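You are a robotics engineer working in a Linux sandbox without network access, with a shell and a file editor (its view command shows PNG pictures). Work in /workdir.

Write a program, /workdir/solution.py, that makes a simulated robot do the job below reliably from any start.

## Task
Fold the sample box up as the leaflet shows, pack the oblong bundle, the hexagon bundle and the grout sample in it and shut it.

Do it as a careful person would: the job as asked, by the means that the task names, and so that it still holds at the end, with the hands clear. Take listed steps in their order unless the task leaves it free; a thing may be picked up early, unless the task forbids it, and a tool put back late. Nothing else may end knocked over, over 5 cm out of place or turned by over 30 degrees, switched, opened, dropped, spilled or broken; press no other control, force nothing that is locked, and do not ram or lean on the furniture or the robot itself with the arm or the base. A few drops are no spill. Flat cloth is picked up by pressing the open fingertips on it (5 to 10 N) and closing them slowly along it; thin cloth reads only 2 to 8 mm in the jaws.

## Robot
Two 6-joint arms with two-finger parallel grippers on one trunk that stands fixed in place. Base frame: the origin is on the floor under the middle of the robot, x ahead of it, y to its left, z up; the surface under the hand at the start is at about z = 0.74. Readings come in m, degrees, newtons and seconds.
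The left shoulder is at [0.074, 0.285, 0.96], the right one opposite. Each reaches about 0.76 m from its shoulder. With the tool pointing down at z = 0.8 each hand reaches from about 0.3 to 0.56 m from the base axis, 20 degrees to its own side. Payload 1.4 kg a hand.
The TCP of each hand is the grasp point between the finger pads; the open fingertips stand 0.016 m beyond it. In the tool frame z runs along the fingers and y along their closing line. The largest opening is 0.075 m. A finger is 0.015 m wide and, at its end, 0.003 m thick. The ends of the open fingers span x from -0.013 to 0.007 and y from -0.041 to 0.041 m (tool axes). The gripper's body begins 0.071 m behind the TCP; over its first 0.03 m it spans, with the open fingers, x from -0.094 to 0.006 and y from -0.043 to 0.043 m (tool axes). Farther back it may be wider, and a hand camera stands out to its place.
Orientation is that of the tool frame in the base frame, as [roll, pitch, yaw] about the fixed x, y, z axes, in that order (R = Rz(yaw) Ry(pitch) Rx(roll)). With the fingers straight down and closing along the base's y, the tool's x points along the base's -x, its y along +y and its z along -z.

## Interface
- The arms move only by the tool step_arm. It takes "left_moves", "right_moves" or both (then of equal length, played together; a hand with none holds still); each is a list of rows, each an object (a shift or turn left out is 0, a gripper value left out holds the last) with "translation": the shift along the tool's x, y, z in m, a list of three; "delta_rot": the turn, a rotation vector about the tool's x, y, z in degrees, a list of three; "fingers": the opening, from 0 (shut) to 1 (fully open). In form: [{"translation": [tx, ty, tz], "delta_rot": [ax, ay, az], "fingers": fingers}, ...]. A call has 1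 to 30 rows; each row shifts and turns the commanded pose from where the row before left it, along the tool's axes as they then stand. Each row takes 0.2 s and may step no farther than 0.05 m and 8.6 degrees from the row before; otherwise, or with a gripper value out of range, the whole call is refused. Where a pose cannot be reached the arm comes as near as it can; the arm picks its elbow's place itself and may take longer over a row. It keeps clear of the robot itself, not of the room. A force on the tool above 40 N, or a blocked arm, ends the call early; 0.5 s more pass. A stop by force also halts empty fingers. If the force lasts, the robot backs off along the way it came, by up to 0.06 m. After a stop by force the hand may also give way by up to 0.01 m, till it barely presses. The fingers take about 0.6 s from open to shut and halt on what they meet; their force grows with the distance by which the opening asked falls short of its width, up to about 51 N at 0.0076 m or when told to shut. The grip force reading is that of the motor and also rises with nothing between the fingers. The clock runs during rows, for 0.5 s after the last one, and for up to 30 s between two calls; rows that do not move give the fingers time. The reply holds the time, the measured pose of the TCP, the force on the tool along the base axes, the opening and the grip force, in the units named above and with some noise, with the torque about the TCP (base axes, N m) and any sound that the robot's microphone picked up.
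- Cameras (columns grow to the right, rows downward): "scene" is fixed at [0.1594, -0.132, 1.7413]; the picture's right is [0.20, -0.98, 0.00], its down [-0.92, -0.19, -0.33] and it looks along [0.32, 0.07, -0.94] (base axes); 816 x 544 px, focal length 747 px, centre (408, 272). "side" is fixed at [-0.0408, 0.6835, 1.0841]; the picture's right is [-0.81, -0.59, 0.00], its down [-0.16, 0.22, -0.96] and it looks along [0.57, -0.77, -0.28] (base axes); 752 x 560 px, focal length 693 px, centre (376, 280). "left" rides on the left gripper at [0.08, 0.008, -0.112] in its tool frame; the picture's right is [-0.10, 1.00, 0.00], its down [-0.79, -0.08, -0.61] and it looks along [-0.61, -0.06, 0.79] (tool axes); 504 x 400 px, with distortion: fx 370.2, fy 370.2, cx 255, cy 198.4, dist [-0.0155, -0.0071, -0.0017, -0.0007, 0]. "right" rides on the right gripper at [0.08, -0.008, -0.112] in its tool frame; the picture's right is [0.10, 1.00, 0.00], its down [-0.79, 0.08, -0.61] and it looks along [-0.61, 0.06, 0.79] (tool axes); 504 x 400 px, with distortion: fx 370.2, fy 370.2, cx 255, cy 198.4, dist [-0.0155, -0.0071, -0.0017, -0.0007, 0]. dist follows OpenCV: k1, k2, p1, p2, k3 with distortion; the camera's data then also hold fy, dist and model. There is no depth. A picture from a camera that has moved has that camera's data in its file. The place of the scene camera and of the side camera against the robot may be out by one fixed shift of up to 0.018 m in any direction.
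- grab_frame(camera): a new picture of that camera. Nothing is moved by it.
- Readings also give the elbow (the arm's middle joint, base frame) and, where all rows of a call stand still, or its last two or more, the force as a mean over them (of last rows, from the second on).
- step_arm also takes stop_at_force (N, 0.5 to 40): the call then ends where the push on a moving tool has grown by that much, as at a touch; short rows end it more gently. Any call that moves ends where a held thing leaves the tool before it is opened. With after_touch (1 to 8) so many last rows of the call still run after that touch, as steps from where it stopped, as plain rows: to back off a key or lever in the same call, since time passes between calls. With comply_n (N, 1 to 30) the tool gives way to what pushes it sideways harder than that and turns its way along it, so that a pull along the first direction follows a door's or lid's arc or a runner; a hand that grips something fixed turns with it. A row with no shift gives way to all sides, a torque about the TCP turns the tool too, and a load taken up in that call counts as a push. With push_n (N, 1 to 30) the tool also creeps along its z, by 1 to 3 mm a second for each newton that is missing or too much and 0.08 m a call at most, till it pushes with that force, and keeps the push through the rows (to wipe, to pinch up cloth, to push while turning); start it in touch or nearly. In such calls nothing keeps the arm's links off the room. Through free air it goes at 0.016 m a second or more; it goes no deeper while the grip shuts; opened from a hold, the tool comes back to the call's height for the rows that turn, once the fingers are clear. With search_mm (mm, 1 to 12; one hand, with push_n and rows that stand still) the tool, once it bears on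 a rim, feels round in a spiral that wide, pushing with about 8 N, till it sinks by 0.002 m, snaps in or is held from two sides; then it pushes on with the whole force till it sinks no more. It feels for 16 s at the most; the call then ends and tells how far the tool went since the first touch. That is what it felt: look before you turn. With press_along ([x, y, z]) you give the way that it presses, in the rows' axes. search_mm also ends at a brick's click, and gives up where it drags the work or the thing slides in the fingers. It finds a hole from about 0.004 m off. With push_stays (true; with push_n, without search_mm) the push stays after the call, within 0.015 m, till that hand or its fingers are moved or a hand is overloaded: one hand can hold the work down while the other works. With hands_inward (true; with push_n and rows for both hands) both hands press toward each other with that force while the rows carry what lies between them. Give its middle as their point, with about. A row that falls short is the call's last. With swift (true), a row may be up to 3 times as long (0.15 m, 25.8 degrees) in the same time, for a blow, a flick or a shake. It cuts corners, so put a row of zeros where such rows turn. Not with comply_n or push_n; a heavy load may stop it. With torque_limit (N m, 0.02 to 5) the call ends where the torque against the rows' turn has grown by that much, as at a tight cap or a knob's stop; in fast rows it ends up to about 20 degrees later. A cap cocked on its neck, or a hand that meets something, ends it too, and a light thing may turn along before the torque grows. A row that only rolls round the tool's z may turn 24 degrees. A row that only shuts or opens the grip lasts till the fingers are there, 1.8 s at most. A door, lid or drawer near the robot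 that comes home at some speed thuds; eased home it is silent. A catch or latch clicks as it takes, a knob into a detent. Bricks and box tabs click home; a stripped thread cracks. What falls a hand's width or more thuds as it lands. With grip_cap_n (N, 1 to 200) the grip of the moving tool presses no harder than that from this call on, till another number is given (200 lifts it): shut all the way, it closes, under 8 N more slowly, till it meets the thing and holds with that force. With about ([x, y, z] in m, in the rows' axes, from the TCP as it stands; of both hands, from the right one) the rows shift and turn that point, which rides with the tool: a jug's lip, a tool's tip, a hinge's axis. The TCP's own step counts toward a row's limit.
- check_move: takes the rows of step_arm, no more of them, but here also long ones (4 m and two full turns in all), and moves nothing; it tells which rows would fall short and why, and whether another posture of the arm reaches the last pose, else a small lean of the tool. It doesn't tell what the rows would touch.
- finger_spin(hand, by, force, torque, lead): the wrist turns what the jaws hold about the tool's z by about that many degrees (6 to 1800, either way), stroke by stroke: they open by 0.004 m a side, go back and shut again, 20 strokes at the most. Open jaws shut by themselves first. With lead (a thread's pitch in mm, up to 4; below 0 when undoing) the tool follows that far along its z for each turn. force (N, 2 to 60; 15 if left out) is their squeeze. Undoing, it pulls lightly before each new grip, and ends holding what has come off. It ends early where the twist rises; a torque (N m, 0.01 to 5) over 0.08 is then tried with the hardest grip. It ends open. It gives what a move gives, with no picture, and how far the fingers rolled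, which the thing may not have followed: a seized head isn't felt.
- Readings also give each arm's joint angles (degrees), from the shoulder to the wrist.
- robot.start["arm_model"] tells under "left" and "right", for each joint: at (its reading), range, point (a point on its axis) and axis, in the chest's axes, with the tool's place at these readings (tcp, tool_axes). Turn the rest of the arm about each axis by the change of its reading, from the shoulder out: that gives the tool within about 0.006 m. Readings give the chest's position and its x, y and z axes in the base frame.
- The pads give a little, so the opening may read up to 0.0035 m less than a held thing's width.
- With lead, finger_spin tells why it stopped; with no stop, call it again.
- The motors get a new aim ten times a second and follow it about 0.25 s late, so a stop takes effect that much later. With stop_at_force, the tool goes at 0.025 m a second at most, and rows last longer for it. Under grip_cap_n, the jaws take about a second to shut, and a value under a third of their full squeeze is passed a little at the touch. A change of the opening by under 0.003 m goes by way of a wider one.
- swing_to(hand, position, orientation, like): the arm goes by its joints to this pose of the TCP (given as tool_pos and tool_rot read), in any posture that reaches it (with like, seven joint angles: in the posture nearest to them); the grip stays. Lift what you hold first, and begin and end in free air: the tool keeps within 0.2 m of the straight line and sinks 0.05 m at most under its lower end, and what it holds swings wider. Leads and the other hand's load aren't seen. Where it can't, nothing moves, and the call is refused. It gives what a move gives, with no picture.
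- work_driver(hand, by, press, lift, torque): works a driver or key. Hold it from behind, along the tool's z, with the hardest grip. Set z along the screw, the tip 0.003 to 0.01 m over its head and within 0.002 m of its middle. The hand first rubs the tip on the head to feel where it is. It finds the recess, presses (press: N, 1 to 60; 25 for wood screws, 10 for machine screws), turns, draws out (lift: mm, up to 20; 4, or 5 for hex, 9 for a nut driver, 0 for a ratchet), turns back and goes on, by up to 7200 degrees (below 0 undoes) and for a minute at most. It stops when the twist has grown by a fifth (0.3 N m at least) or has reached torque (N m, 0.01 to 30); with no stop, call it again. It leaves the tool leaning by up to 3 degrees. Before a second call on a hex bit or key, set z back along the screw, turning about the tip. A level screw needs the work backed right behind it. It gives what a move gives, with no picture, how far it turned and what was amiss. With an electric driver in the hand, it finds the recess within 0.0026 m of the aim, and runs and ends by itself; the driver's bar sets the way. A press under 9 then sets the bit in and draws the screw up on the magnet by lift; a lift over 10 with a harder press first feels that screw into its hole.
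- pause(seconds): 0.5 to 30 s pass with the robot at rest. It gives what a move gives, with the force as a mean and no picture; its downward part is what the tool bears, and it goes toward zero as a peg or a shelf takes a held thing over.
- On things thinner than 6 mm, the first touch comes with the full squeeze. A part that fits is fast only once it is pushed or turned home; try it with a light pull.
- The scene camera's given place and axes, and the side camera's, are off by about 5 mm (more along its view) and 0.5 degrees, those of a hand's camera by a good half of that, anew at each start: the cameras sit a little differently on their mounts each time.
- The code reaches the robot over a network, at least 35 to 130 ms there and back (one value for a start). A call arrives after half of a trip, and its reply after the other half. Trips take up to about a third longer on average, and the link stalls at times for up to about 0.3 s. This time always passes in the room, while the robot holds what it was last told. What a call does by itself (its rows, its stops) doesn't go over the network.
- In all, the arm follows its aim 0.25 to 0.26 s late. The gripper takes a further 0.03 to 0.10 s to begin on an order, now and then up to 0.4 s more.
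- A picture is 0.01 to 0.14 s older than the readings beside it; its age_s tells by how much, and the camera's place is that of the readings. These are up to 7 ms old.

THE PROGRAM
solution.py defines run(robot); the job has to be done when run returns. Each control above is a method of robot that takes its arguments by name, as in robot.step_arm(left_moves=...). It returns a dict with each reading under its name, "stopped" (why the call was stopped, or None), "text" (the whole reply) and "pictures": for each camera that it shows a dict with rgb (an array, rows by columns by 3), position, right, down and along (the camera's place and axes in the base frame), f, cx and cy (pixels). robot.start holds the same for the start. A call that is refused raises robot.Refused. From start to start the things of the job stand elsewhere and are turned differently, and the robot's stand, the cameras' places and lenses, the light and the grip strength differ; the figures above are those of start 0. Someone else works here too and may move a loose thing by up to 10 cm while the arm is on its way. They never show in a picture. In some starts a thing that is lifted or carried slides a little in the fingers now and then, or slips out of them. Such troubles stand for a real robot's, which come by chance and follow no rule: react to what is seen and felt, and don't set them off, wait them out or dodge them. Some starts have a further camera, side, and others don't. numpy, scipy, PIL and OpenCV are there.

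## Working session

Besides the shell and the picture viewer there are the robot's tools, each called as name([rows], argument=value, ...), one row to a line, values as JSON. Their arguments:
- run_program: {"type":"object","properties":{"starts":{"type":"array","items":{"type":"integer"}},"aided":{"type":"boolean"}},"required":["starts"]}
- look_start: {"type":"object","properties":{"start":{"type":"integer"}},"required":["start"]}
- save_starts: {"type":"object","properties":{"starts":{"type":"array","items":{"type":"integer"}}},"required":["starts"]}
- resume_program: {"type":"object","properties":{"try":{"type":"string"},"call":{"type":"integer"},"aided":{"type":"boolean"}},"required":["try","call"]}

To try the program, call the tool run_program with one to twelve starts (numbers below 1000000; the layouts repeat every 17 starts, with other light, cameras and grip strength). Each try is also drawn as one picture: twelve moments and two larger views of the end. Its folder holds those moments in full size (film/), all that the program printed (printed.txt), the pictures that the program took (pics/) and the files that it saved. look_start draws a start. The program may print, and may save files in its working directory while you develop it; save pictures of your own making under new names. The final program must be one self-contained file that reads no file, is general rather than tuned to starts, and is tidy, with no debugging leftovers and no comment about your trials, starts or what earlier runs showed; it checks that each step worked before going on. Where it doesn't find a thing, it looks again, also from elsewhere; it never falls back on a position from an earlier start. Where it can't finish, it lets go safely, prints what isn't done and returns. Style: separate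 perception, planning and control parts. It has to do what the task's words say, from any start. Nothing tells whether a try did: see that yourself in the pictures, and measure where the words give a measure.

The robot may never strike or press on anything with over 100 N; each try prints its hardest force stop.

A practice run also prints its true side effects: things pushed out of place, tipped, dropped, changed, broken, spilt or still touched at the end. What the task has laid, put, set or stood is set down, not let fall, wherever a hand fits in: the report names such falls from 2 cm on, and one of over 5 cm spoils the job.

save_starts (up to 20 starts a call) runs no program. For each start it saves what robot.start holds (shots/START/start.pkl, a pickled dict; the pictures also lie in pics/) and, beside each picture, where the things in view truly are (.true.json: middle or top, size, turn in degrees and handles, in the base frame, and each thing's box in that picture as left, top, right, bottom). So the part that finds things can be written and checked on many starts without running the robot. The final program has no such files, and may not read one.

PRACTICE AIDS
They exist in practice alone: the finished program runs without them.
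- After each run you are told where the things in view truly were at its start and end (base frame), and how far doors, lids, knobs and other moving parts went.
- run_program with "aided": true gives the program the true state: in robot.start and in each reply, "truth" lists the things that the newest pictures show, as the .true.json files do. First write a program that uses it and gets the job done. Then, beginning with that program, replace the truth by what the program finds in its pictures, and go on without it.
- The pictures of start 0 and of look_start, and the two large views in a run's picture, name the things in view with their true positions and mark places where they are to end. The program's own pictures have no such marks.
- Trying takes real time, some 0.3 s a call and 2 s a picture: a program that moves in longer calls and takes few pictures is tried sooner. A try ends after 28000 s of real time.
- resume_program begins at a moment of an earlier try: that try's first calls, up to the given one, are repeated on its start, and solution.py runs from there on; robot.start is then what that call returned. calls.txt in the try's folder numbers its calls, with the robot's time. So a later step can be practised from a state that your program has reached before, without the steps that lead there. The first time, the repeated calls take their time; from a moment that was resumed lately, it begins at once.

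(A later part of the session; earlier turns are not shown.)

```bash
cd /workdir; ls; ls runs/047_start110; cat runs/047_start110/printed.txt; ls runs/047_start110/pics | sort -n | tail -80 | tr '\n' ' '; wc -l dev/*.py
```

```text
__pycache__
bak
dev
pics
runs
shots
solution.py
start0
calls.txt
film
film.png
pics
printed.txt
solution.py
the near wing: a move was stopped: stopped in row 2 (right hand): the arm was blocked (hand on something outside); the commanded pose is now the measured one
shutting the lid: the card does not give
shutting the lid: the card does not give
shutting the lid: the card does not give
shutting the lid: no way to shut the lid
shutting the lid: no way to shut the lid
Gave up on shutting the lid. Not done: shutting the box.
1079_scene.json 1079_scene.png 1083_left.json 1083_left.png 1084_right.json 1084_right.png 1085_scene.json 1085_scene.png 1106_left.json 1106_left.png 1107_right.json 1107_right.png 1108_scene.json 1108_scene.png 1123_left.json 1123_left.png 1124_right.json 1124_right.png 1125_scene.json 1125_scene.png 1128_left.json 1128_left.png 1129_right.json 1129_right.png 1130_scene.json 1130_scene.png 1136_right.json 1136_right.png 1137_left.json 1137_left.png 1138_scene.json 1138_scene.png 1143_left.json 1143_left.png 1144_right.json 1144_right.png 1145_scene.json 1145_scene.png 1160_left.json 1160_left.png 1161_right.json 1161_right.png 1162_scene.json 1162_scene.png 1182_left.json 1182_left.png 1183_right.json 1183_right.png 1184_scene.json 1184_scene.png 1188_left.json 1188_left.png 1189_right.json 1189_right.png 1190_scene.json 1190_scene.png 1205_left.json 1205_left.png 1206_right.json 1206_right.png 1207_scene.json 1207_scene.png 1234_left.json 1234_left.png 1235_right.json 1235_right.png 1236_scene.json 1236_scene.png 1240_left.json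 1240_left.png 1241_right.json 1241_right.png 1242_scene.json 1242_scene.png 1246_left.json 1246_left.png 1247_right.json 1247_right.png 1248_scene.json 1248_scene.png     20 dev/an1.py
    42 dev/an2.py
    17 dev/an3.py
    20 dev/an4.py
    26 dev/an5.py
    29 dev/an6.py
    25 dev/an7.py
    27 dev/an8.py
    74 dev/build.py
    13 dev/calls.py
   214 dev/ctl.py
    49 dev/devh.py
    40 dev/devj.py
    17 dev/draw.py
    21 dev/e1.py
    13 dev/e10.py
    22 dev/e11.py
    10 dev/e12.py
    14 dev/e13.py
     9 dev/e14.py
    14 dev/e15.py
    34 dev/e16.py
    33 dev/e17.py
    26 dev/e18.py
    10 dev/e19.py
    30 dev/e2.py
    43 dev/e20.py
    25 dev/e3.py
    23 dev/e4.py
    27 dev/e5.py
    52 dev/e6.py
    44 dev/e7.py
    42 dev/e8.py
    44 dev/e9.py
     4 dev/ed.py
    65 dev/exp_base.py
    50 dev/fake.py
    47 dev/fake2.py
    66 dev/fing.py
    56 dev/fit0.py
   793 dev/job.py
   165 dev/kin.py
    12 dev/lerr.py
    23 dev/map1.py
    96 dev/model.py
    10 dev/mont.py
    20 dev/off.py
   132 dev/place.py
   861 dev/plan.py
    16 dev/plot.py
    87 dev/replay.py
    11 dev/rsum.py
   416 dev/see.py
    42 dev/shape.py
    41 dev/sim.py
    12 dev/t1.py
    11 dev/t2.py
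    10 dev/t3.py
    11 dev/t4.py
    12 dev/t5.py
    11 dev/t6.py
     8 dev/t7.py
     6 dev/t8.py
    10 dev/t9.py
    12 dev/tips.py
   154 dev/track.py
    24 dev/util.py
     9 dev/wload.py
  4452 total
```

View /workdir/runs/047_start110/film.png

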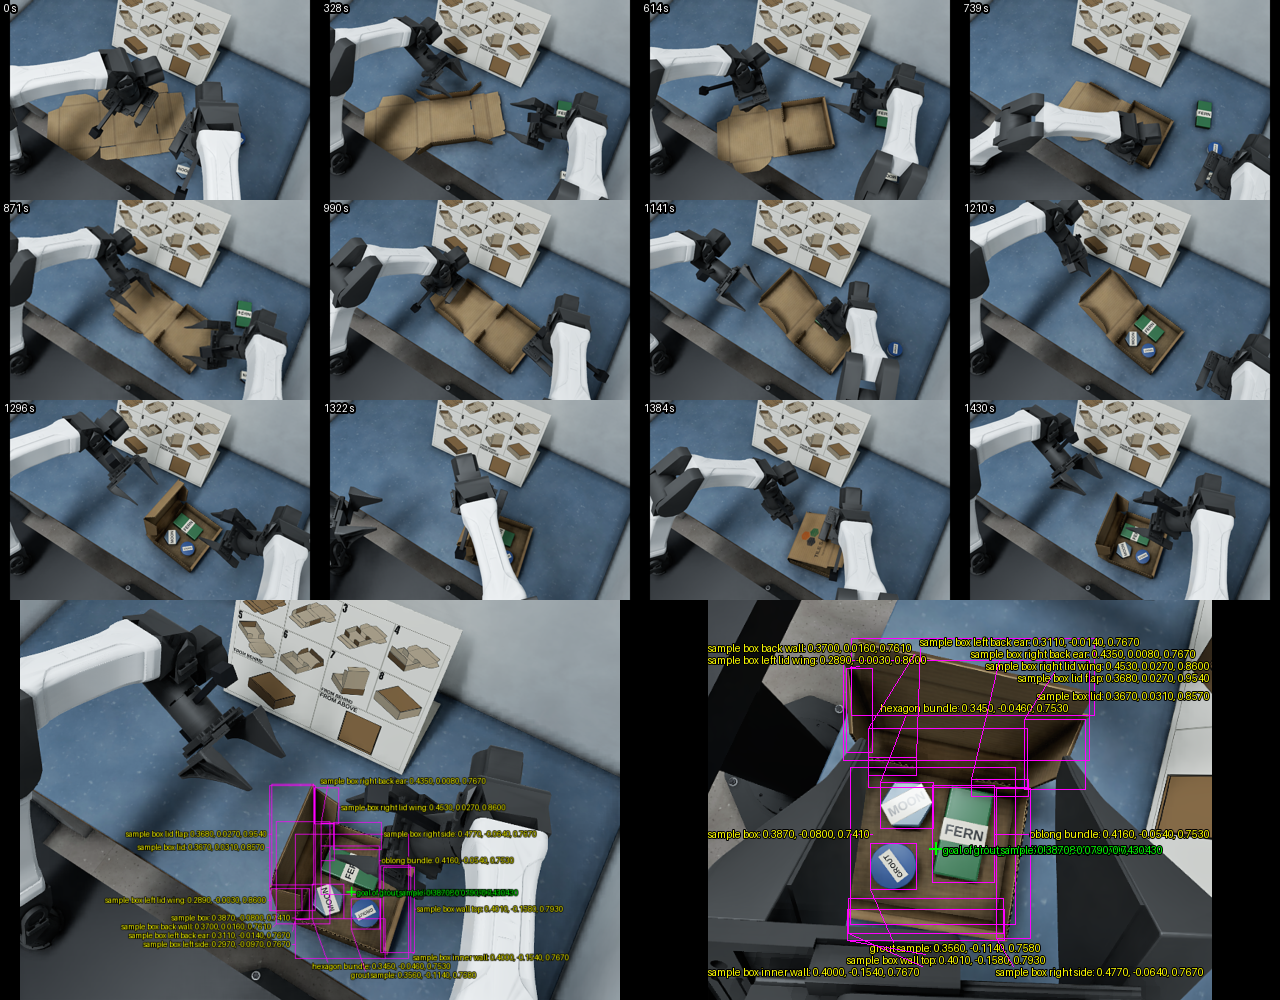

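```bash
cd /workdir; cat dev/mont.py; ls runs/047_start110/pics | grep png | sort -n | tail -70 | tr '\n' ' '; sed -n 1040,1135p runs/047_start110/calls.txt | cut -c1-200
```

```text
import sys,glob
from PIL import Image,ImageDraw
# mont.py run cols width name...
run=glob.glob('/workdir/runs/'+(sys.argv[1] if '_' in sys.argv[1] else '%03d_*'%int(sys.argv[1])))[0];cols=int(sys.argv[2]);w=int(sys.argv[3])
fs=[]
for n in sys.argv[4:]: fs+=sorted(glob.glob(f'{run}/pics/{n}*.png')+glob.glob(f'{run}/{n}*.png')+glob.glob(f'{run}/{n}*.jpg'))
h=int(w*.78);M=Image.new('RGB',(cols*w,-(-len(fs)//cols)*h))
for i,f in enumerate(fs):
    im=Image.open(f).convert('RGB');k=min(w/im.width,h/im.height);im=im.resize((int(im.width*k),int(im.height*k)),Image.LANCZOS);ImageDraw.Draw(im).text((3,3),f.split('/')[-1],fill=(255,255,0));M.paste(im,(i%cols*w,i//cols*h))
M.save('/tmp/m.png')
959_scene.png 962_left.png 963_right.png 964_scene.png 965_right.png 976_right.png 977_left.png 978_scene.png 988_right.png 991_left.png 992_right.png 993_scene.png 994_right.png 1004_right.png 1005_left.png 1006_scene.png 1017_right.png 1020_left.png 1021_right.png 1022_scene.png 1023_right.png 1032_right.png 1033_left.png 1034_scene.png 1044_right.png 1047_right.png 1048_left.png 1049_scene.png 1077_left.png 1078_right.png 1079_scene.png 1083_left.png 1084_right.png 1085_scene.png 1106_left.png 1107_right.png 1108_scene.png 1123_left.png 1124_right.png 1125_scene.png 1128_left.png 1129_right.png 1130_scene.png 1136_right.png 1137_left.png 1138_scene.png 1143_left.png 1144_right.png 1145_scene.png 1160_left.png 1161_right.png 1162_scene.png 1182_left.png 1183_right.png 1184_scene.png 1188_left.png 1189_right.png 1190_scene.png 1205_left.png 1206_right.png 1207_scene.png 1234_left.png 1235_right.png 1236_scene.png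 1240_left.png 1241_right.png 1242_scene.png 1246_left.png 1247_right.png 1248_scene.png 1040 1247.6 s grab_frame
1041 1247.7 s grab_frame
1042 1247.8 s grab_frame
1043 1249.7 s check_move
1044 1249.8 s check_move
1045 1255.6 s step_arm
1046 1255.7 s grab_frame
1047 1255.7 s grab_frame
1048 1255.8 s grab_frame
1049 1257.7 s step_arm
1050 1258.6 s step_arm
1051 1259.4 s step_arm
1052 1260.3 s step_arm
1053 1261.3 s step_arm
1054 1262.2 s step_arm
1055 1263.2 s step_arm
1056 1264.2 s step_arm
1057 1265.1 s step_arm
1058 1266.1 s step_arm
1059 1267.0 s step_arm
1060 1268.0 s step_arm
1061 1268.9 s step_arm
1062 1269.9 s step_arm
1063 1270.9 s step_arm
1064 1271.8 s step_arm
1065 1272.6 s step_arm
1066 1273.3 s step_arm
1067 1273.4 s check_move
1068 1276.8 s step_arm
1069 1276.8 s grab_frame
1070 1276.9 s grab_frame
1071 1276.9 s grab_frame
1072 1278.6 s step_arm
1073 1279.7 s step_arm
1074 1281.4 s step_arm
1075 1283.0 s step_arm
1076 1283.7 s step_arm
1077 1284.5 s step_arm
1078 1285.2 s step_arm
1079 1286.5 s step_arm
1080 1287.3 s step_arm
1081 1288.1 s step_arm
1082 1289.0 s step_arm
1083 1291.1 s step_arm
1084 1291.3 s check_move
1085 1296.3 s step_arm
1086 1296.3 s grab_frame
1087 1296.4 s grab_frame
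1088 1296.5 s grab_frame
1089 1297.9 s check_move
1090 1304.1 s step_arm
1091 1304.2 s grab_frame
1092 1304.2 s grab_frame
1093 1304.3 s grab_frame
1094 1305.9 s step_arm
1095 1306.7 s step_arm
1096 1309.2 s step_arm
1097 1311.6 s step_arm
1098 1313.6 s step_arm
1099 1313.6 s grab_frame
1100 1313.7 s grab_frame
1101 1313.7 s grab_frame
1102 1314.2 s check_move
1103 1314.6 s check_move
1104 1321.2 s step_arm
1105 1322.0 s step_arm
1106 1322.0 s grab_frame
1107 1322.1 s grab_frame
1108 1322.1 s grab_frame
1109 1324.0 s step_arm
1110 1324.9 s step_arm
1111 1325.8 s step_arm
1112 1326.7 s step_arm
1113 1327.7 s step_arm
1114 1328.6 s step_arm
1115 1329.6 s step_arm
1116 1330.5 s step_arm
1117 1331.5 s step_arm
1118 1332.5 s step_arm
1119 1333.4 s step_arm
1120 1334.2 s step_arm
1121 1334.2 s check_move
1122 1338.4 s step_arm
1123 1338.5 s grab_frame
1124 1338.5 s grab_frame
1125 1338.6 s grab_frame
1126 1340.2 s step_arm
1127 1341.5 s step_arm
1128 1342.8 s step_arm
1129 1343.8 s step_arm
1130 1344.5 s step_arm
1131 1345.8 s step_arm
1132 1346.5 s step_arm
1133 1347.3 s step_arm
1134 1348.0 s step_arm
1135 1348.8 s step_arm
```

```bash
cd /workdir; cat dev/job.py
```

```text
# ----------------------------------------------------------------------------- the job

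class Trouble(Exception):
    """A piece of work went wrong; the hands are to back off before anything else is tried."""


class Surprise(Trouble):
    """Before anything was touched, things turned out to be other than planned."""


class Failure(Exception):
    """The job can't be finished."""


def other(hand):
    return HANDS[hand == "left"]


class Job:
    def __init__(self, robot):
        self.rig = Rig(robot)
        self.belief, self.random = self.rig.belief, np.random.default_rng(1)
        self.eye = np.array(robot.start["pictures"]["scene"]["position"])
        self.things, self.packed, self.loads, self.gripping = {}, {}, {}, set()
        self.table, self.leaflet, self.whim, self.amiss = None, None, 0, 0.0

    def scene(self):
        box = self.belief.box()
        things = {**self.things, **{name: box @ frame for name, frame in self.packed.items()}}
        scene = Scene(self.belief.arms, self.eye, self.table, self.leaflet, things, box, self.belief.angles(), self.whim,
                      self.rig.bumps)
        return scene.but(loads=dict(self.loads))

    def asking(self):
        """The scene for a plan that is to be carried out: the robot is asked whether its arms may come so near each other."""

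        def allows(worker, holder):
            ways = {worker.hand: [*worker.commands[:1]] * (len(holder.commands) - 1) + [*worker.commands],
                    holder.hand: [*holder.commands] + [*holder.commands[-1:]] * (len(worker.commands) - 1)}
            return not self.rig.objects_to({hand: self.belief.box() @ np.array(way) for hand, way in ways.items()}, 10)

        return self.scene().but(allows=allows)

    def bent(self, crease, least):
        return lambda: self.belief.angle(crease) > least

    def ensure(self, what, done, act, creases=(), tries=5):
        """Do a piece of work on these creases until it is seen to be done, going another way after each try that failed."""
        self.rig.bumps = 0
        for self.whim in range(tries):
            try:
                if done():
                    return
                act()
            except Surprise as surprise:
                print("%s: %s" % (what, surprise))
                self.review()
            except Trouble as trouble:
                print("%s: %s" % (what, trouble))
                self.get_clear()
                self.belief.loosen("box", [8, 8, 2])
                for crease in {*self.belief.springy(), *creases}:
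                    self.belief.loosen(crease, 20 if crease in creases else 3)
                self.inspect()
        if not done():
            raise Failure(what)

    def get_clear(self):
        """Put down what is carried, let go of what is held, and take the hands up."""
        for hand in list(self.loads):
            self.set_down(hand)
        for hand in list(self.gripping):
            self.back_off(hand)
        for apart in (0, 0.03, 0.05, 0.05):
            stop = self.back_off(*HANDS, apart=apart)
            if self.rig.unsure and not stop:
                self.rig.regain()
            if not stop and not self.rig.unsure:
                break

    def set_down(self, hand):
        """Lower what a hand carries straight down till it stands, and let it go."""
        tool, load = self.rig.tool(hand), self.loads.pop(hand)
        balls = carried(tool[None], load)[0]
        down = raised(tool, TABLE - (balls[:, 2] - balls[:, 3]).min())
        self.rig.move(0.04, {"stop_at_force": 12}, **{hand: Step(down, -3 * Z)})
        self.back_off(hand)

    # -- looking

    def survey(self):
        """Find the cameras' true places, the blank, the table and the leaflet; with the hands aside, if need be."""
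        pictures = self.rig.robot.start["pictures"]
        for aside in (None, (0.27, 0.3, 1.05), (0.25, 0.42, 1.0)):
            if aside:
                self.rig.move(**{h: pose(aim(-Z, -X), aside * np.array([1, np.sign(BASES[h][1]), 1])) for h in HANDS})
            views = [self.view(camera, None if aside else pictures[camera]) for camera in ("scene", *HANDS)]
            if not aside:
                for view in views[1:]:
                    fit_fingers(self.belief, view, OPEN)
            share, box = find_blank(self.belief, views[0])
            self.belief.reset("box", stand_of(box) * [1000, 1000, 1], [15, 15, 2])
            borne = [fit_box(self.belief, view)[0] for view in views]
            self.report("survey %.2f %s" % (share, borne), 0, None, None)
            if share > 0.4 and borne[0] > 60:
                self.table, self.leaflet = find_site(self.belief, views)
                if self.leaflet is not None:
                    return
        raise Failure("finding the blank and the leaflet")

    def view(self, camera, picture=None):
        view, box = self.rig.view(camera, picture), self.belief.box()
        arms = [balls[0] for name, hand in self.rig.hands.items() for tool in [self.rig.tool(name)[None]]
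                for balls in (hand_balls(tool, hand.width), arm_balls(hand.arm.inverse(tool)[2]))]
        things = [carried((box @ frame)[None], thing_balls(name))[0] for name, frame in self.packed.items()]
        things += [carried(self.rig.tool(hand)[None], load)[0] for hand, load in self.loads.items()]
        things += [carried(frame[None], thing_balls(name))[0] for name, frame in self.things.items() if is_inside(box, frame)]
        view.leave_out(self.belief.camera(view), np.vstack(arms), np.vstack([np.zeros((0, 4)), *things]) + [0, 0, 0, 0.005])
        return view

    def look(self, *hands):
        """Bring the belief about the box up to date from these hands' cameras and the scene camera."""
        self.amiss = follow_box(self.belief, [self.view(camera) for camera in (*hands, "scene")])

    def review(self):
        if self.amiss > 1 or self.belief.unsure(5):
            self.inspect()

    def inspect(self):
        """Look at the box from afar with both hands' cameras, and from other sides while some of it stays unclear."""
        tried = []
        for _ in range(3):
            middles = np.array([corners.mean(0) for corners in self.belief.shape()])
            unsure = middles[EDGES.family(self.belief.unsure(5))]
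            target = apply(self.belief.box(), np.vstack([middles[:1], unsure if len(unsure) else middles]).mean(0))
            scene, goals, avoid = self.scene(), {}, None
            for hand in HANDS[::1 if target[1] > 0 else -1]:
                watch = plan_watch(scene, hand, self.belief.mount(hand), target, self.rig.tool(hand), avoid, tried)
                if watch is not None:
                    goals[hand], avoid = watch, scene.balls(hand, watch[None], OPEN)[0]
            tried += goals.values()
            try:
                self.travel(dict.fromkeys(goals, OPEN), **goals)
            except Trouble as trouble:
                print("looking at the box: %s" % trouble)
                self.get_clear()
            self.look(*HANDS)
            if self.amiss <= 1 and not self.belief.unsure(5):
                return
        for crease in self.belief.unsure(5):
            self.belief.reset(crease, self.belief.angle(crease), 4.9)

    def spot(self, view, name, around=None, reach=0.45):
        """Find a thing in a view, near a place or anywhere, also on top of another. Tells whether it was seen."""
        around = np.array([0.5, -0.1, TABLE + ITEMS[name][2] / 2]) if around is None else around
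        score, frame = find_thing(self.belief, view, name, around, reach)
        self.trace_thing(view, name, score, frame)
        expected = reach < 0.1 and np.linalg.norm(frame[:2, 3] - around[:2]) < 0.015
        if score < (0.3 if expected else PLAINLY_SEEN[name]) or self.scene().on_table(frame[:3, 3]) < -0.01:
            return False
        height = self.scene().resting_height(name, frame[:3, 3])
        if not expected and abs(height - frame[2, 3]) > 0.01:
            score, frame = find_thing(self.belief, view, name, np.array([*frame[:2, 3], height]), 0.03)
            if score < 0.7:
                return False
        if name in self.things:
            turned = rotvec(frame[:3, :3] @ self.things[name][:3, :3].T)[2]
            frame[:3, :3] = turn(Z, 0 if name == "grout sample" else wrap(2 * turned) / 2) @ self.things[name][:3, :3]
        self.things[name] = frame
        return True

    def search(self, *names):
        """Look for things from above and, if need be, with a hand's camera from one place after another."""
        for target in (None, (0.45, -0.25), (0.3, -0.1), (0.58, -0.15), (0.4, -0.42), (0.55, 0.05), (0.3, 0.15), (0.6, -0.4), (0.4, 0.4)):
            missing = [name for name in names if name not in self.things and name not in self.packed]
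            if not missing:
                return
            hand = "right" if target is None or target[1] < 0.1 else "left"
            if target is not None:
                balls = self.scene().balls(other(hand), self.rig.tool(other(hand))[None], OPEN)[0]
                watch = plan_watch(self.scene(), hand, self.belief.mount(hand), np.array([*target, TABLE]), self.rig.tool(hand), balls)
                if watch is None:
                    continue
                self.travel({hand: OPEN}, **{hand: watch})
            for camera in (hand, "scene", other(hand)):
                view = missing and self.rig.view(camera)
                missing = [name for name in missing if not self.spot(view, name)]
        if missing:
            raise Trouble("the " + missing[0] + " is not to be seen")

    # -- moving

    def step(self, tool, force=NONE, width=None, at=(0, 0, TIP)):
        """A step given in the box frame."""
        box = self.belief.box()
        return Step(box @ tool, box[:3, :3] @ force, at, None if width is None else width / OPEN)

    def move(self, speed, options=None, **ways):
        stop = self.rig.move(speed, options, **ways)
        if stop:
            raise Trouble("a move was stopped: " + stop)

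    def travel(self, widths, **goals):
        """Take the hands through free air to these poses in the base frame, with these openings."""
        for hand in set(goals) - set(self.loads):
            scene = self.scene()
            if min(scene.room(hand, scene.balls(hand, self.rig.tool(hand)[None], self.rig.hands[hand].width))) < 0.004:
                if self.back_off(hand, least=0.035):
                    raise Trouble("the hand is not free")
        now = {h: self.rig.tool(h) for h in HANDS}
        opened = {h: max(widths.get(h, 0), self.rig.hands[h].width) for h in HANDS}
        ways = next((ways for ways in plan_travel(self.scene(), now, goals, opened, self.random) if not self.rig.objects_to(ways)), None)
        if ways is None:
            raise Trouble("no free way")
        self.move(0.22, **{h: [Step(T, fingers=widths[h] / OPEN if h in widths else None) for T in way]
                           for h, way in ways.items()})
        for hand in goals:
            self.rig.learn_friction(hand)

    def go_alone(self, option, width, target):
        """One hand goes to where its work begins; the other gets out of the way and watches."""
        idle, box = other(option.hand), self.belief.box()
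        watch = plan_watch(self.scene(), idle, self.belief.mount(idle), apply(box, target), self.rig.tool(idle), option.sweeps)
        if watch is None:
            raise Trouble("no place for the idle hand")
        self.travel({option.hand: width, idle: OPEN}, **{option.hand: box @ option.keys[0], idle: watch})
        self.confirm(idle, option.hand)

    def confirm(self, *hands):
        """Look again before touching the box: the plan holds only if it still stands about as it did."""
        stand, shape = stand_of(self.belief.box()), np.vstack(self.belief.shape())
        self.look(*hands)
        if self.amiss > 4:
            raise Surprise("the box does not look as it should")
        if np.linalg.norm((stand_of(self.belief.box()) - stand) * [1, 1, 0.002]) > 0.025:
            raise Surprise("the box is not where it was")
        if np.linalg.norm(np.vstack(self.belief.shape()) - shape, axis=1).max() > 0.016:
            raise Surprise("the box is not bent as it seemed")

    def expect(self, angles, spread):
        for crease, angle in angles.items():
            self.belief.reset(crease, angle, spread)

    def back_off(self, *hands, least=0.025, apart=0.0):
        """Ease off and rise, straight up or so far away from the other hand."""
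        ways, tools = {}, {hand: self.rig.tool(hand) for hand in HANDS}
        up = max(least, *(TABLE + HOVER - apply(tools[hand], [0, 0, TIP])[2] for hand in hands))
        for hand in hands:
            away = unit((apply(tools[hand], -0.1 * Z) - apply(tools[other(hand)], -0.1 * Z)) * [1, 1, 0] + 0.2 * BASES[hand] * Y)
            eased = Step(tools[hand], fingers=min(self.rig.hands[hand].width / OPEN + 0.3, 1) if hand in self.gripping else None)
            ways[hand] = [eased] * 3 + [Step(shifted(tools[hand], up * Z * (tools[hand][2, 3] < 1.05) + apart * away))]
        self.gripping -= set(hands)
        return self.rig.move(0.12, {"grip_cap_n": 200}, **ways)

    # -- folding

    def lift(self, crease):
        """Stand across the crease, nip the flat panel's cut edge and roll it up, so that a finger fits under it."""
        fold, (cost, option, rolled) = FOLDS[crease], plan_lift(self.scene(), crease)
        self.report("lift %s %d" % (crease, rolled), cost, option, None)
        if option is None:
            raise Trouble("no way to lift the " + crease)
        hand, level = option.hand, turn(np.cross(fold.outward, Z), 3) @ option.keys[1][:3, :3]
        inner = np.array([0, -np.sign(level[:, 1] @ fold.outward) * OPEN / 2, TIP])

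        def stand(roll, width, press=0.0, up=0.0, asked=None, spread=0.0):
            tool = straddling(level, fold.outward, option.made_of + up * Z, roll, width)
            return self.step(tool, -press * Z, asked, inner * [1, width / OPEN * (1 - 2 * spread), 1])

        def nip(press):
            self.move(0.03, **{hand: [stand(-3, OPEN, up=-0.003), stand(-3, OPEN, press, spread=0.2)]})
            self.gripping.add(hand)
            self.move(0.03, {"grip_cap_n": 0.6 * rolled}, **{hand: [stand(-3, 0.069, press, asked=0.048, spread=0.2)] * 6})
            self.move(0.1, **{hand: [stand(fold.roll, 0.066, min(press, rolled))] * 3})
            self.check("rolled")
            caught = self.rig.hands[hand].width > 0.0495 and self.rig.hands[hand].squeeze > 2.5
            if caught:
                self.rig.wait(3)
            self.move(0.1, {"grip_cap_n": 200}, **{hand: [stand(fold.roll, 0.066, 10, asked=OPEN), stand(fold.roll, OPEN)]})
            self.gripping.discard(hand)
            return caught

        self.go_alone(option, OPEN, fold.edge)
        self.move(0.12, **{hand: stand(-3, OPEN, up=0.014)})
        self.look(hand)
        press = min(NIP_PRESS, rolled + 5)
        for nips in range(4):
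< truncated lines 290-498 >
... self.report("tuck", cost, worker, holder)
        if worker is None:
            raise Trouble("no way to shut the lid")
        self.go_alone(worker, OPEN, 0.03 * Z)
        level, place = worker.made_of
        stages, rear = tuck_stations(level[None], np.array([place]), self.belief.angles()), np.sign(level[1, 1])

        def steps(stations, finger):
            return [self.step(tools[0], force, width, (0, finger * width / 2, TIP)) for tools, width, force, _ in stations]

        pull = steps(stages[0], rear)
        self.stroke(0.08, worker, None, [Step(shifted(pull[0].tool, self.belief.box()[:3, :3] @ [0, 0.006, up])) for up in (0.04, 0)])
        self.drive(worker, None, pull, X, 0.015, 10)
        self.expect({name: stages[0][-1][3][name] for name in LOWERED}, 3)
        self.belief.loosen("box", [3, 3, 1])
        self.check("over")
        self.travel({holder.hand: 0.0}, **{holder.hand: self.belief.box() @ holder.keys[0]})
        self.look(holder.hand, worker.hand)
        if self.amiss > 2.5:
            raise Trouble("the lid did not come over as it should")
        self.move(0.1, **{holder.hand: self.step(holder.keys[1])})
        self.move(0.03, **{holder.hand: self.step(holder.keys[2])})
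        if stages[1]:
            tuck = steps(stages[1], -rear)
            self.stroke(0.05, worker, holder, tuck[:1])
            self.drive(worker, holder, tuck, X, 0.007, 16)
            self.check("tucked")
        press = steps(stages[2], rear)
        self.stroke(0.04, worker, holder, press[:1])
        self.drive(worker, holder, press, X, 0.008, 14, -2 * Z)
        self.check("pressed")
        self.rig.wait(10)
        self.back_off(worker.hand, least=0.11)
        self.stroke(0.05, holder, None, [self.step(holder.keys[1])])
        self.back_off(holder.hand, least=0.09)
        self.expect({"back": 88, "lid": 94}, 4)
        self.expect({"flap": 86}, SURE)
        self.belief.loosen("box", [4, 4, 1.5])
        self.inspect()

    def shut(self):
        angle = self.belief.angle
        if angle("back") < 38 or angle("back") + angle("lid") < 60:
            self.raise_lid()
        if angle("back") < 30 or angle("back") + angle("lid") < 52:
            raise Trouble("the lid does not stay up")
        self.tuck()

    def arrange(self, work, cost_of, good):
        """Slide the box to where this piece of work can be done, unless it can be done where it stands."""
        for _ in range(2):
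            stand = plan_stand(self.scene(), work, cost_of, good - 0.3 * min(self.whim, 3))
            if stand is None:
                return
            goal = standing(stand)[0]
            for _ in range(3):
                if self.slide(goal) == 1:
                    break
            good += 1.5

    def slide(self, far_goal):
        """Take the box by a standing wall and slide it toward this pose; tells what share of the way one grip served for."""
        for share in (1, 0.6, 0.35):
            goal = blend(self.belief.box(), far_goal, share)
            cost, option = plan_slide(self.scene(), goal)
            if option is not None:
                break
        else:
            raise Trouble("no way to slide the box")
        self.report("slide %s %s" % (stand_of(goal) * [100, 100, 1], share), cost, option, None)
        hand, pinched = option.hand, standing_walls(self.belief.angles())
        self.go_alone(option, JAWS if pinched else OPEN, option.keys[1][:3, 3])
        if pinched:
            self.shut_on(option)
            self.tow(hand, goal)
            self.open_off(hand)
        else:
            self.press_on(option, DRAG_PRESS)
            self.tow(hand, goal, DRAG_PRESS)
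            self.back_off(hand, least=0.06)
            self.belief.loosen("box", [15, 15, 6])
        self.belief.loosen("box", [5, 5, 2])
        self.look(hand, other(hand))
        self.review()
        return share

    def tow(self, hand, goal, press=0.0):
        """Take the box along to this pose with the hand that holds it or presses on it."""
        box = self.belief.box()
        held = inv(box) @ self.rig.hands[hand].last.tool
        force = press * (0.55 * unit((goal @ held - box @ held)[:3, 3] + 1e-9) - Z)
        self.move(0.06 if press else 0.08, **{hand: [Step(blend(box, goal, share) @ held, force) for share in np.linspace(0, 1, 9)]})
        self.check("towed")
        self.belief.get("box")[:] += [*(1000 * (goal - box)[:2, 3]), rotvec(goal[:3, :3] @ box[:3, :3].T)[2]]

    def press_on(self, option, press):
        hand, down = option.hand, option.keys[1]
        self.move(0.12, **{hand: self.step(raised(down, 0.012))})
        self.move(0.04, **{hand: [self.step(raised(down, -0.003)), self.step(down, -press * Z)]})

    def shut_on(self, option):
        """Come down over a standing panel with the jaws ajar and shut them on it."""
        hand, (above, around, held) = option.hand, option.keys[:3]
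        self.move(0.08, **{hand: [self.step(above), self.step(around)]})
        self.rig.settle(hand, within=0.002)
        self.gripping.add(hand)
        self.move(0.05, {"grip_cap_n": 30}, **{hand: [self.step(around, width=self.rig.hands[hand].width)] + [self.step(held, width=0.0)] * 4})
        self.check("pinched")
        if self.rig.hands[hand].width < 0.001:
            raise Trouble("the card is not between the fingers")

    def open_off(self, hand, back=0.04):
        last = self.rig.hands[hand].last
        opened = Step(last.tool, fingers=0.022 / OPEN)
        self.move(0.1, {"grip_cap_n": 200}, **{hand: [Step(last.tool), opened, opened, opened, Step(last.tool @ pose(p=-back * Z))]})
        self.gripping.discard(hand)

    def roll_front(self):
        """Press the inner wall over the ears, and nip it down against the front wall till its tabs click."""
        self.arrange("roll", lambda scene: plan_roll(scene)[0], 1.0)
        cost, worker, holder = plan_roll(self.asking())
        self.report("roll", cost, worker, holder)
        if worker is None:
            raise Trouble("no way to reach the front wall")
        level, place = worker.made_of
        stations = roll_stations(level[None], np.array([place]), self.belief.angles())
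        self.take_hold(worker, holder, stations[0][1])
        steps = [self.step(tools[0], force, width, (0, np.sign(level[1, 1]) * width / 2, TIP))
                 for tools, width, force, _ in stations]
        clicks = self.rig.clicks
        if len(steps) > 1:
            self.come_beside(worker, holder, steps[0], -0.014 * Y)
            self.drive(worker, holder, steps[:-2], X, 0.009, 20)
        else:
            self.stroke(0.06, worker, holder, steps)
        self.check("tucked")
        nipped = steps[-1].tool
        self.gripping.add(worker.hand)
        self.stroke(0.06, worker, holder, [Step(nipped, -3 * Z, fingers=0.0105 / OPEN)] * 3)
        self.check("closed")
        ridge = bearing(level[None], np.array([place]))[0]
        self.stroke(0.06, worker, holder, [self.step(raised(ridge, 0.008), -2 * Z, at=RAIL)])
        for press in (19, 24, 24, 27, 24, 27):
            for load, width in ((press, 0.0105), (press, 0), (4, 0)):
                if self.rig.clicks < clicks + 2 and (load > 4 or self.rig.hands[worker.hand].width > 0.009):
                    self.stroke(0.04, worker, holder, [self.step(ridge, -load * Z, width, RAIL)] * 3, lax=True)
                    self.check("borne" if width else "squeezed")
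        self.expect(*((LATCHED, 3) if self.rig.clicks > clicks else (dict(zip(CHAIN, (50, 33, 70))), 12)))
        self.stroke(0.08, worker, holder, [Step(self.rig.hands[worker.hand].last.tool, fingers=0.03 / OPEN)] * 3)
        self.gripping.discard(worker.hand)
        self.let_go(worker, holder)
        self.inspect()

    # -- the loose things

    def carry(self, name, plan):
        """Pick a thing up and set it down as planned."""
        cost, pick, put = plan
        self.report("carry " + name, cost, None, None)
        if pick is None:
            del self.things[name]
            raise Trouble("no way to carry it")
        hand, planned, size = pick.hand, self.things[name], ITEMS[name][1]
        pick.sweeps = np.vstack([pick.balls, put.balls])
        self.go_alone(pick, OPEN, NONE)
        if not self.spot(self.rig.view(hand), name, planned[:3, 3], 0.06):
            del self.things[name]
            raise Surprise("it is not where it was")
        change = inv(planned) @ self.things[name]
        if np.linalg.norm(change[:3, 3] * [1, 1, 3]) > 0.035 or abs(rotvec(change[:3, :3])[2]) > 15:
            raise Surprise("it has been moved")
        tool = self.things.pop(name) @ pick.made_of
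        self.move(0.12, **{hand: [drawn_back(tool), blend(drawn_back(tool), tool, 0.6)]})
        self.move(0.05, **{hand: tool})
        self.rig.settle(hand, within=0.002)
        self.gripping.add(hand)
        self.move(0.1, {"grip_cap_n": 200}, **{hand: [Step(tool, fingers=0.0)] * 5})
        self.check("taken")
        self.feel_thing(hand, size)
        self.loads[hand] = carried(inv(pick.made_of)[None], thing_balls(name))[0]
        self.move(0.1, **{hand: drawn_back(tool)})
        self.feel_thing(hand, size)
        self.travel({}, **{hand: self.belief.box() @ put.keys[0]})
        self.feel_thing(hand, size)
        self.look(hand, other(hand))
        self.move(0.1, **{hand: self.step(put.keys[0])})
        self.rig.settle(hand, within=0.002)
        self.move(0.06, **{hand: self.step(raised(put.keys[2], 0.012))})
        self.rig.settle(hand, within=0.002)
        down = self.step(put.keys[2], -3 * Z)
        self.move(0.03, **{hand: [self.step(raised(put.keys[2], -0.002)), down]})
        self.check("put")
        ajar = Step(down.tool, fingers=(size + 0.01) / OPEN)
        self.move(0.08, **{hand: [ajar] * 4 + [self.step(raised(put.keys[2], HOVER))]})
        self.gripping.discard(hand)
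        del self.loads[hand]
        self.things[name] = self.belief.box() @ put.made_of
        return hand

    def feel_thing(self, hand, size):
        if abs(self.rig.hands[hand].width - size + 0.001) > 0.0045:
            raise Trouble("it is not between the fingers")

    def in_the_way(self, parked):
        """The things that lie on others or, if there are none, those that lie where the box is to be folded."""
        stacked = [name for name, frame in self.things.items() if frame[2, 3] > TABLE + ITEMS[name][2] / 2 + 0.012]
        return stacked or [name for name, frame in self.things.items()
                           if name not in parked and np.linalg.norm(frame[:2, 3] - WORK_MIDDLE) < 0.35]

    def clear_room(self):
        """Move the things aside that are in the way."""
        parked = set()

        def park():
            self.search(*ITEMS)
            plans = {name: plan_parking(self.scene(), name) for name in self.in_the_way(parked)}
            name = min(plans, key=lambda name: plans[name][0], default=None)
            if name is None or plans[name][1] is None:
                parked.update(ITEMS)
            else:
                self.carry(name, plans[name])
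                parked.add(name)

        self.ensure("moving the samples aside", lambda: len(parked) == len(ITEMS), park, tries=10)

    def pack(self, name):
        self.search(name)
        plan = plan_packing(self.scene(), name)
        if plan[0] > 2.5:
            self.arrange("pack", lambda scene: plan_parking(scene, name, 0.3)[0], 9)
            self.carry(name, plan_parking(self.scene(), name, 0.3))
            self.arrange("pack", lambda scene: plan_packing(scene, name)[0], 1.5)
            plan = plan_packing(self.scene(), name)
        hand = self.carry(name, plan)
        put = self.things.pop(name)
        if not any(self.spot(self.rig.view(camera), name, put[:3, 3], 0.05) for camera in (hand, "scene", other(hand))):
            self.inspect()
            self.search(name)
        if is_inside(self.belief.box(), self.things[name]):
            self.packed[name] = inv(self.belief.box()) @ self.things.pop(name)

    # -- the whole job, in the leaflet's order

    def fold_sides(self):
        for side in sorted(SIDES, key=lambda side: folding_cost(self.scene(), side, 162)):
            self.ensure("the %s side" % side, self.bent(side, 81.5), lambda: self.fold(side, 162, 10, 18), FOLDS[side].family, 6)

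    def turn_ears(self):
        """Turn the four ears in, and see to them once more, for one may be knocked while the next is turned."""
        self.ensure("the front wall's edge", lambda: not is_flat(self.belief.angles(), "front"), lambda: self.raise_edge("front"), ["inner"])
        for ear in 2 * [side + end for end in (" front ear", " back ear") for side in SIDES]:
            self.ensure("the " + ear, self.bent(ear, 76), lambda: self.turn_ear(ear), [ear])

    def fold_front(self):
        """Roll the front wall over its ears; with its tabs in their slots it holds the ears and the sides square."""
        self.ensure("the front wall", self.bent("front", 24), lambda: self.fold("front", 72, 0), CHAIN)
        self.ensure("the inner wall", lambda: self.rig.clicks and self.belief.angle("front") > STAYS_UP, self.roll_front, CHAIN)
        square = {**LATCHED, "near": 90, "far": 90, "near front ear": 88, "far front ear": 88}
        self.expect(square, 1)
        self.belief.locked.update(square)

    def fold_lid(self):
        angle = self.belief.angle
        for wing in ("far wing", "near wing"):
            self.ensure("the " + wing, self.bent(wing, 88), lambda: self.fold(wing, 162, 8, 14), [wing])
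        self.ensure("the flap", self.bent("flap", 46), lambda: self.fold("flap", 112, 5, 16), ["flap"])
        self.ensure("lifting the lid", lambda: angle("back") + 0.7 * angle("lid") > 11, self.lift_lid, LID_CHAIN)
        self.ensure("the back wall", self.bent("back", 28), self.fold_back, LID_CHAIN)

    def pack_all(self):
        for name in ITEMS:
            self.ensure("packing the " + name, lambda: name in self.packed, lambda: self.pack(name), tries=6)

    def shut_lid(self):
        angle = self.belief.angle
        self.ensure("shutting the lid", lambda: angle("back") + angle("lid") > 166 and self.amiss < 2, self.shut, LID_CHAIN)

    def stages(self):
        return {"finding the blank": self.survey, "making room": self.clear_room, "folding the sides": self.fold_sides,
                "turning the ears": self.turn_ears, "folding the front wall": self.fold_front,
                "folding the lid": self.fold_lid, "packing": self.pack_all, "shutting the box": self.shut_lid}


def run(robot):
    """Fold the sample box up, pack the three samples in it and shut it."""
    job = Job(robot)
    undone = job.stages()
    try:
        for name, stage in job.stages().items():
            stage()
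            del undone[name]
    except (Failure, robot.Refused) as failure:
        job.get_clear()
        print("Gave up on %s. Not done: %s." % (failure, ", ".join(undone)))
    else:
        print("The box is folded, packed and shut.")
```

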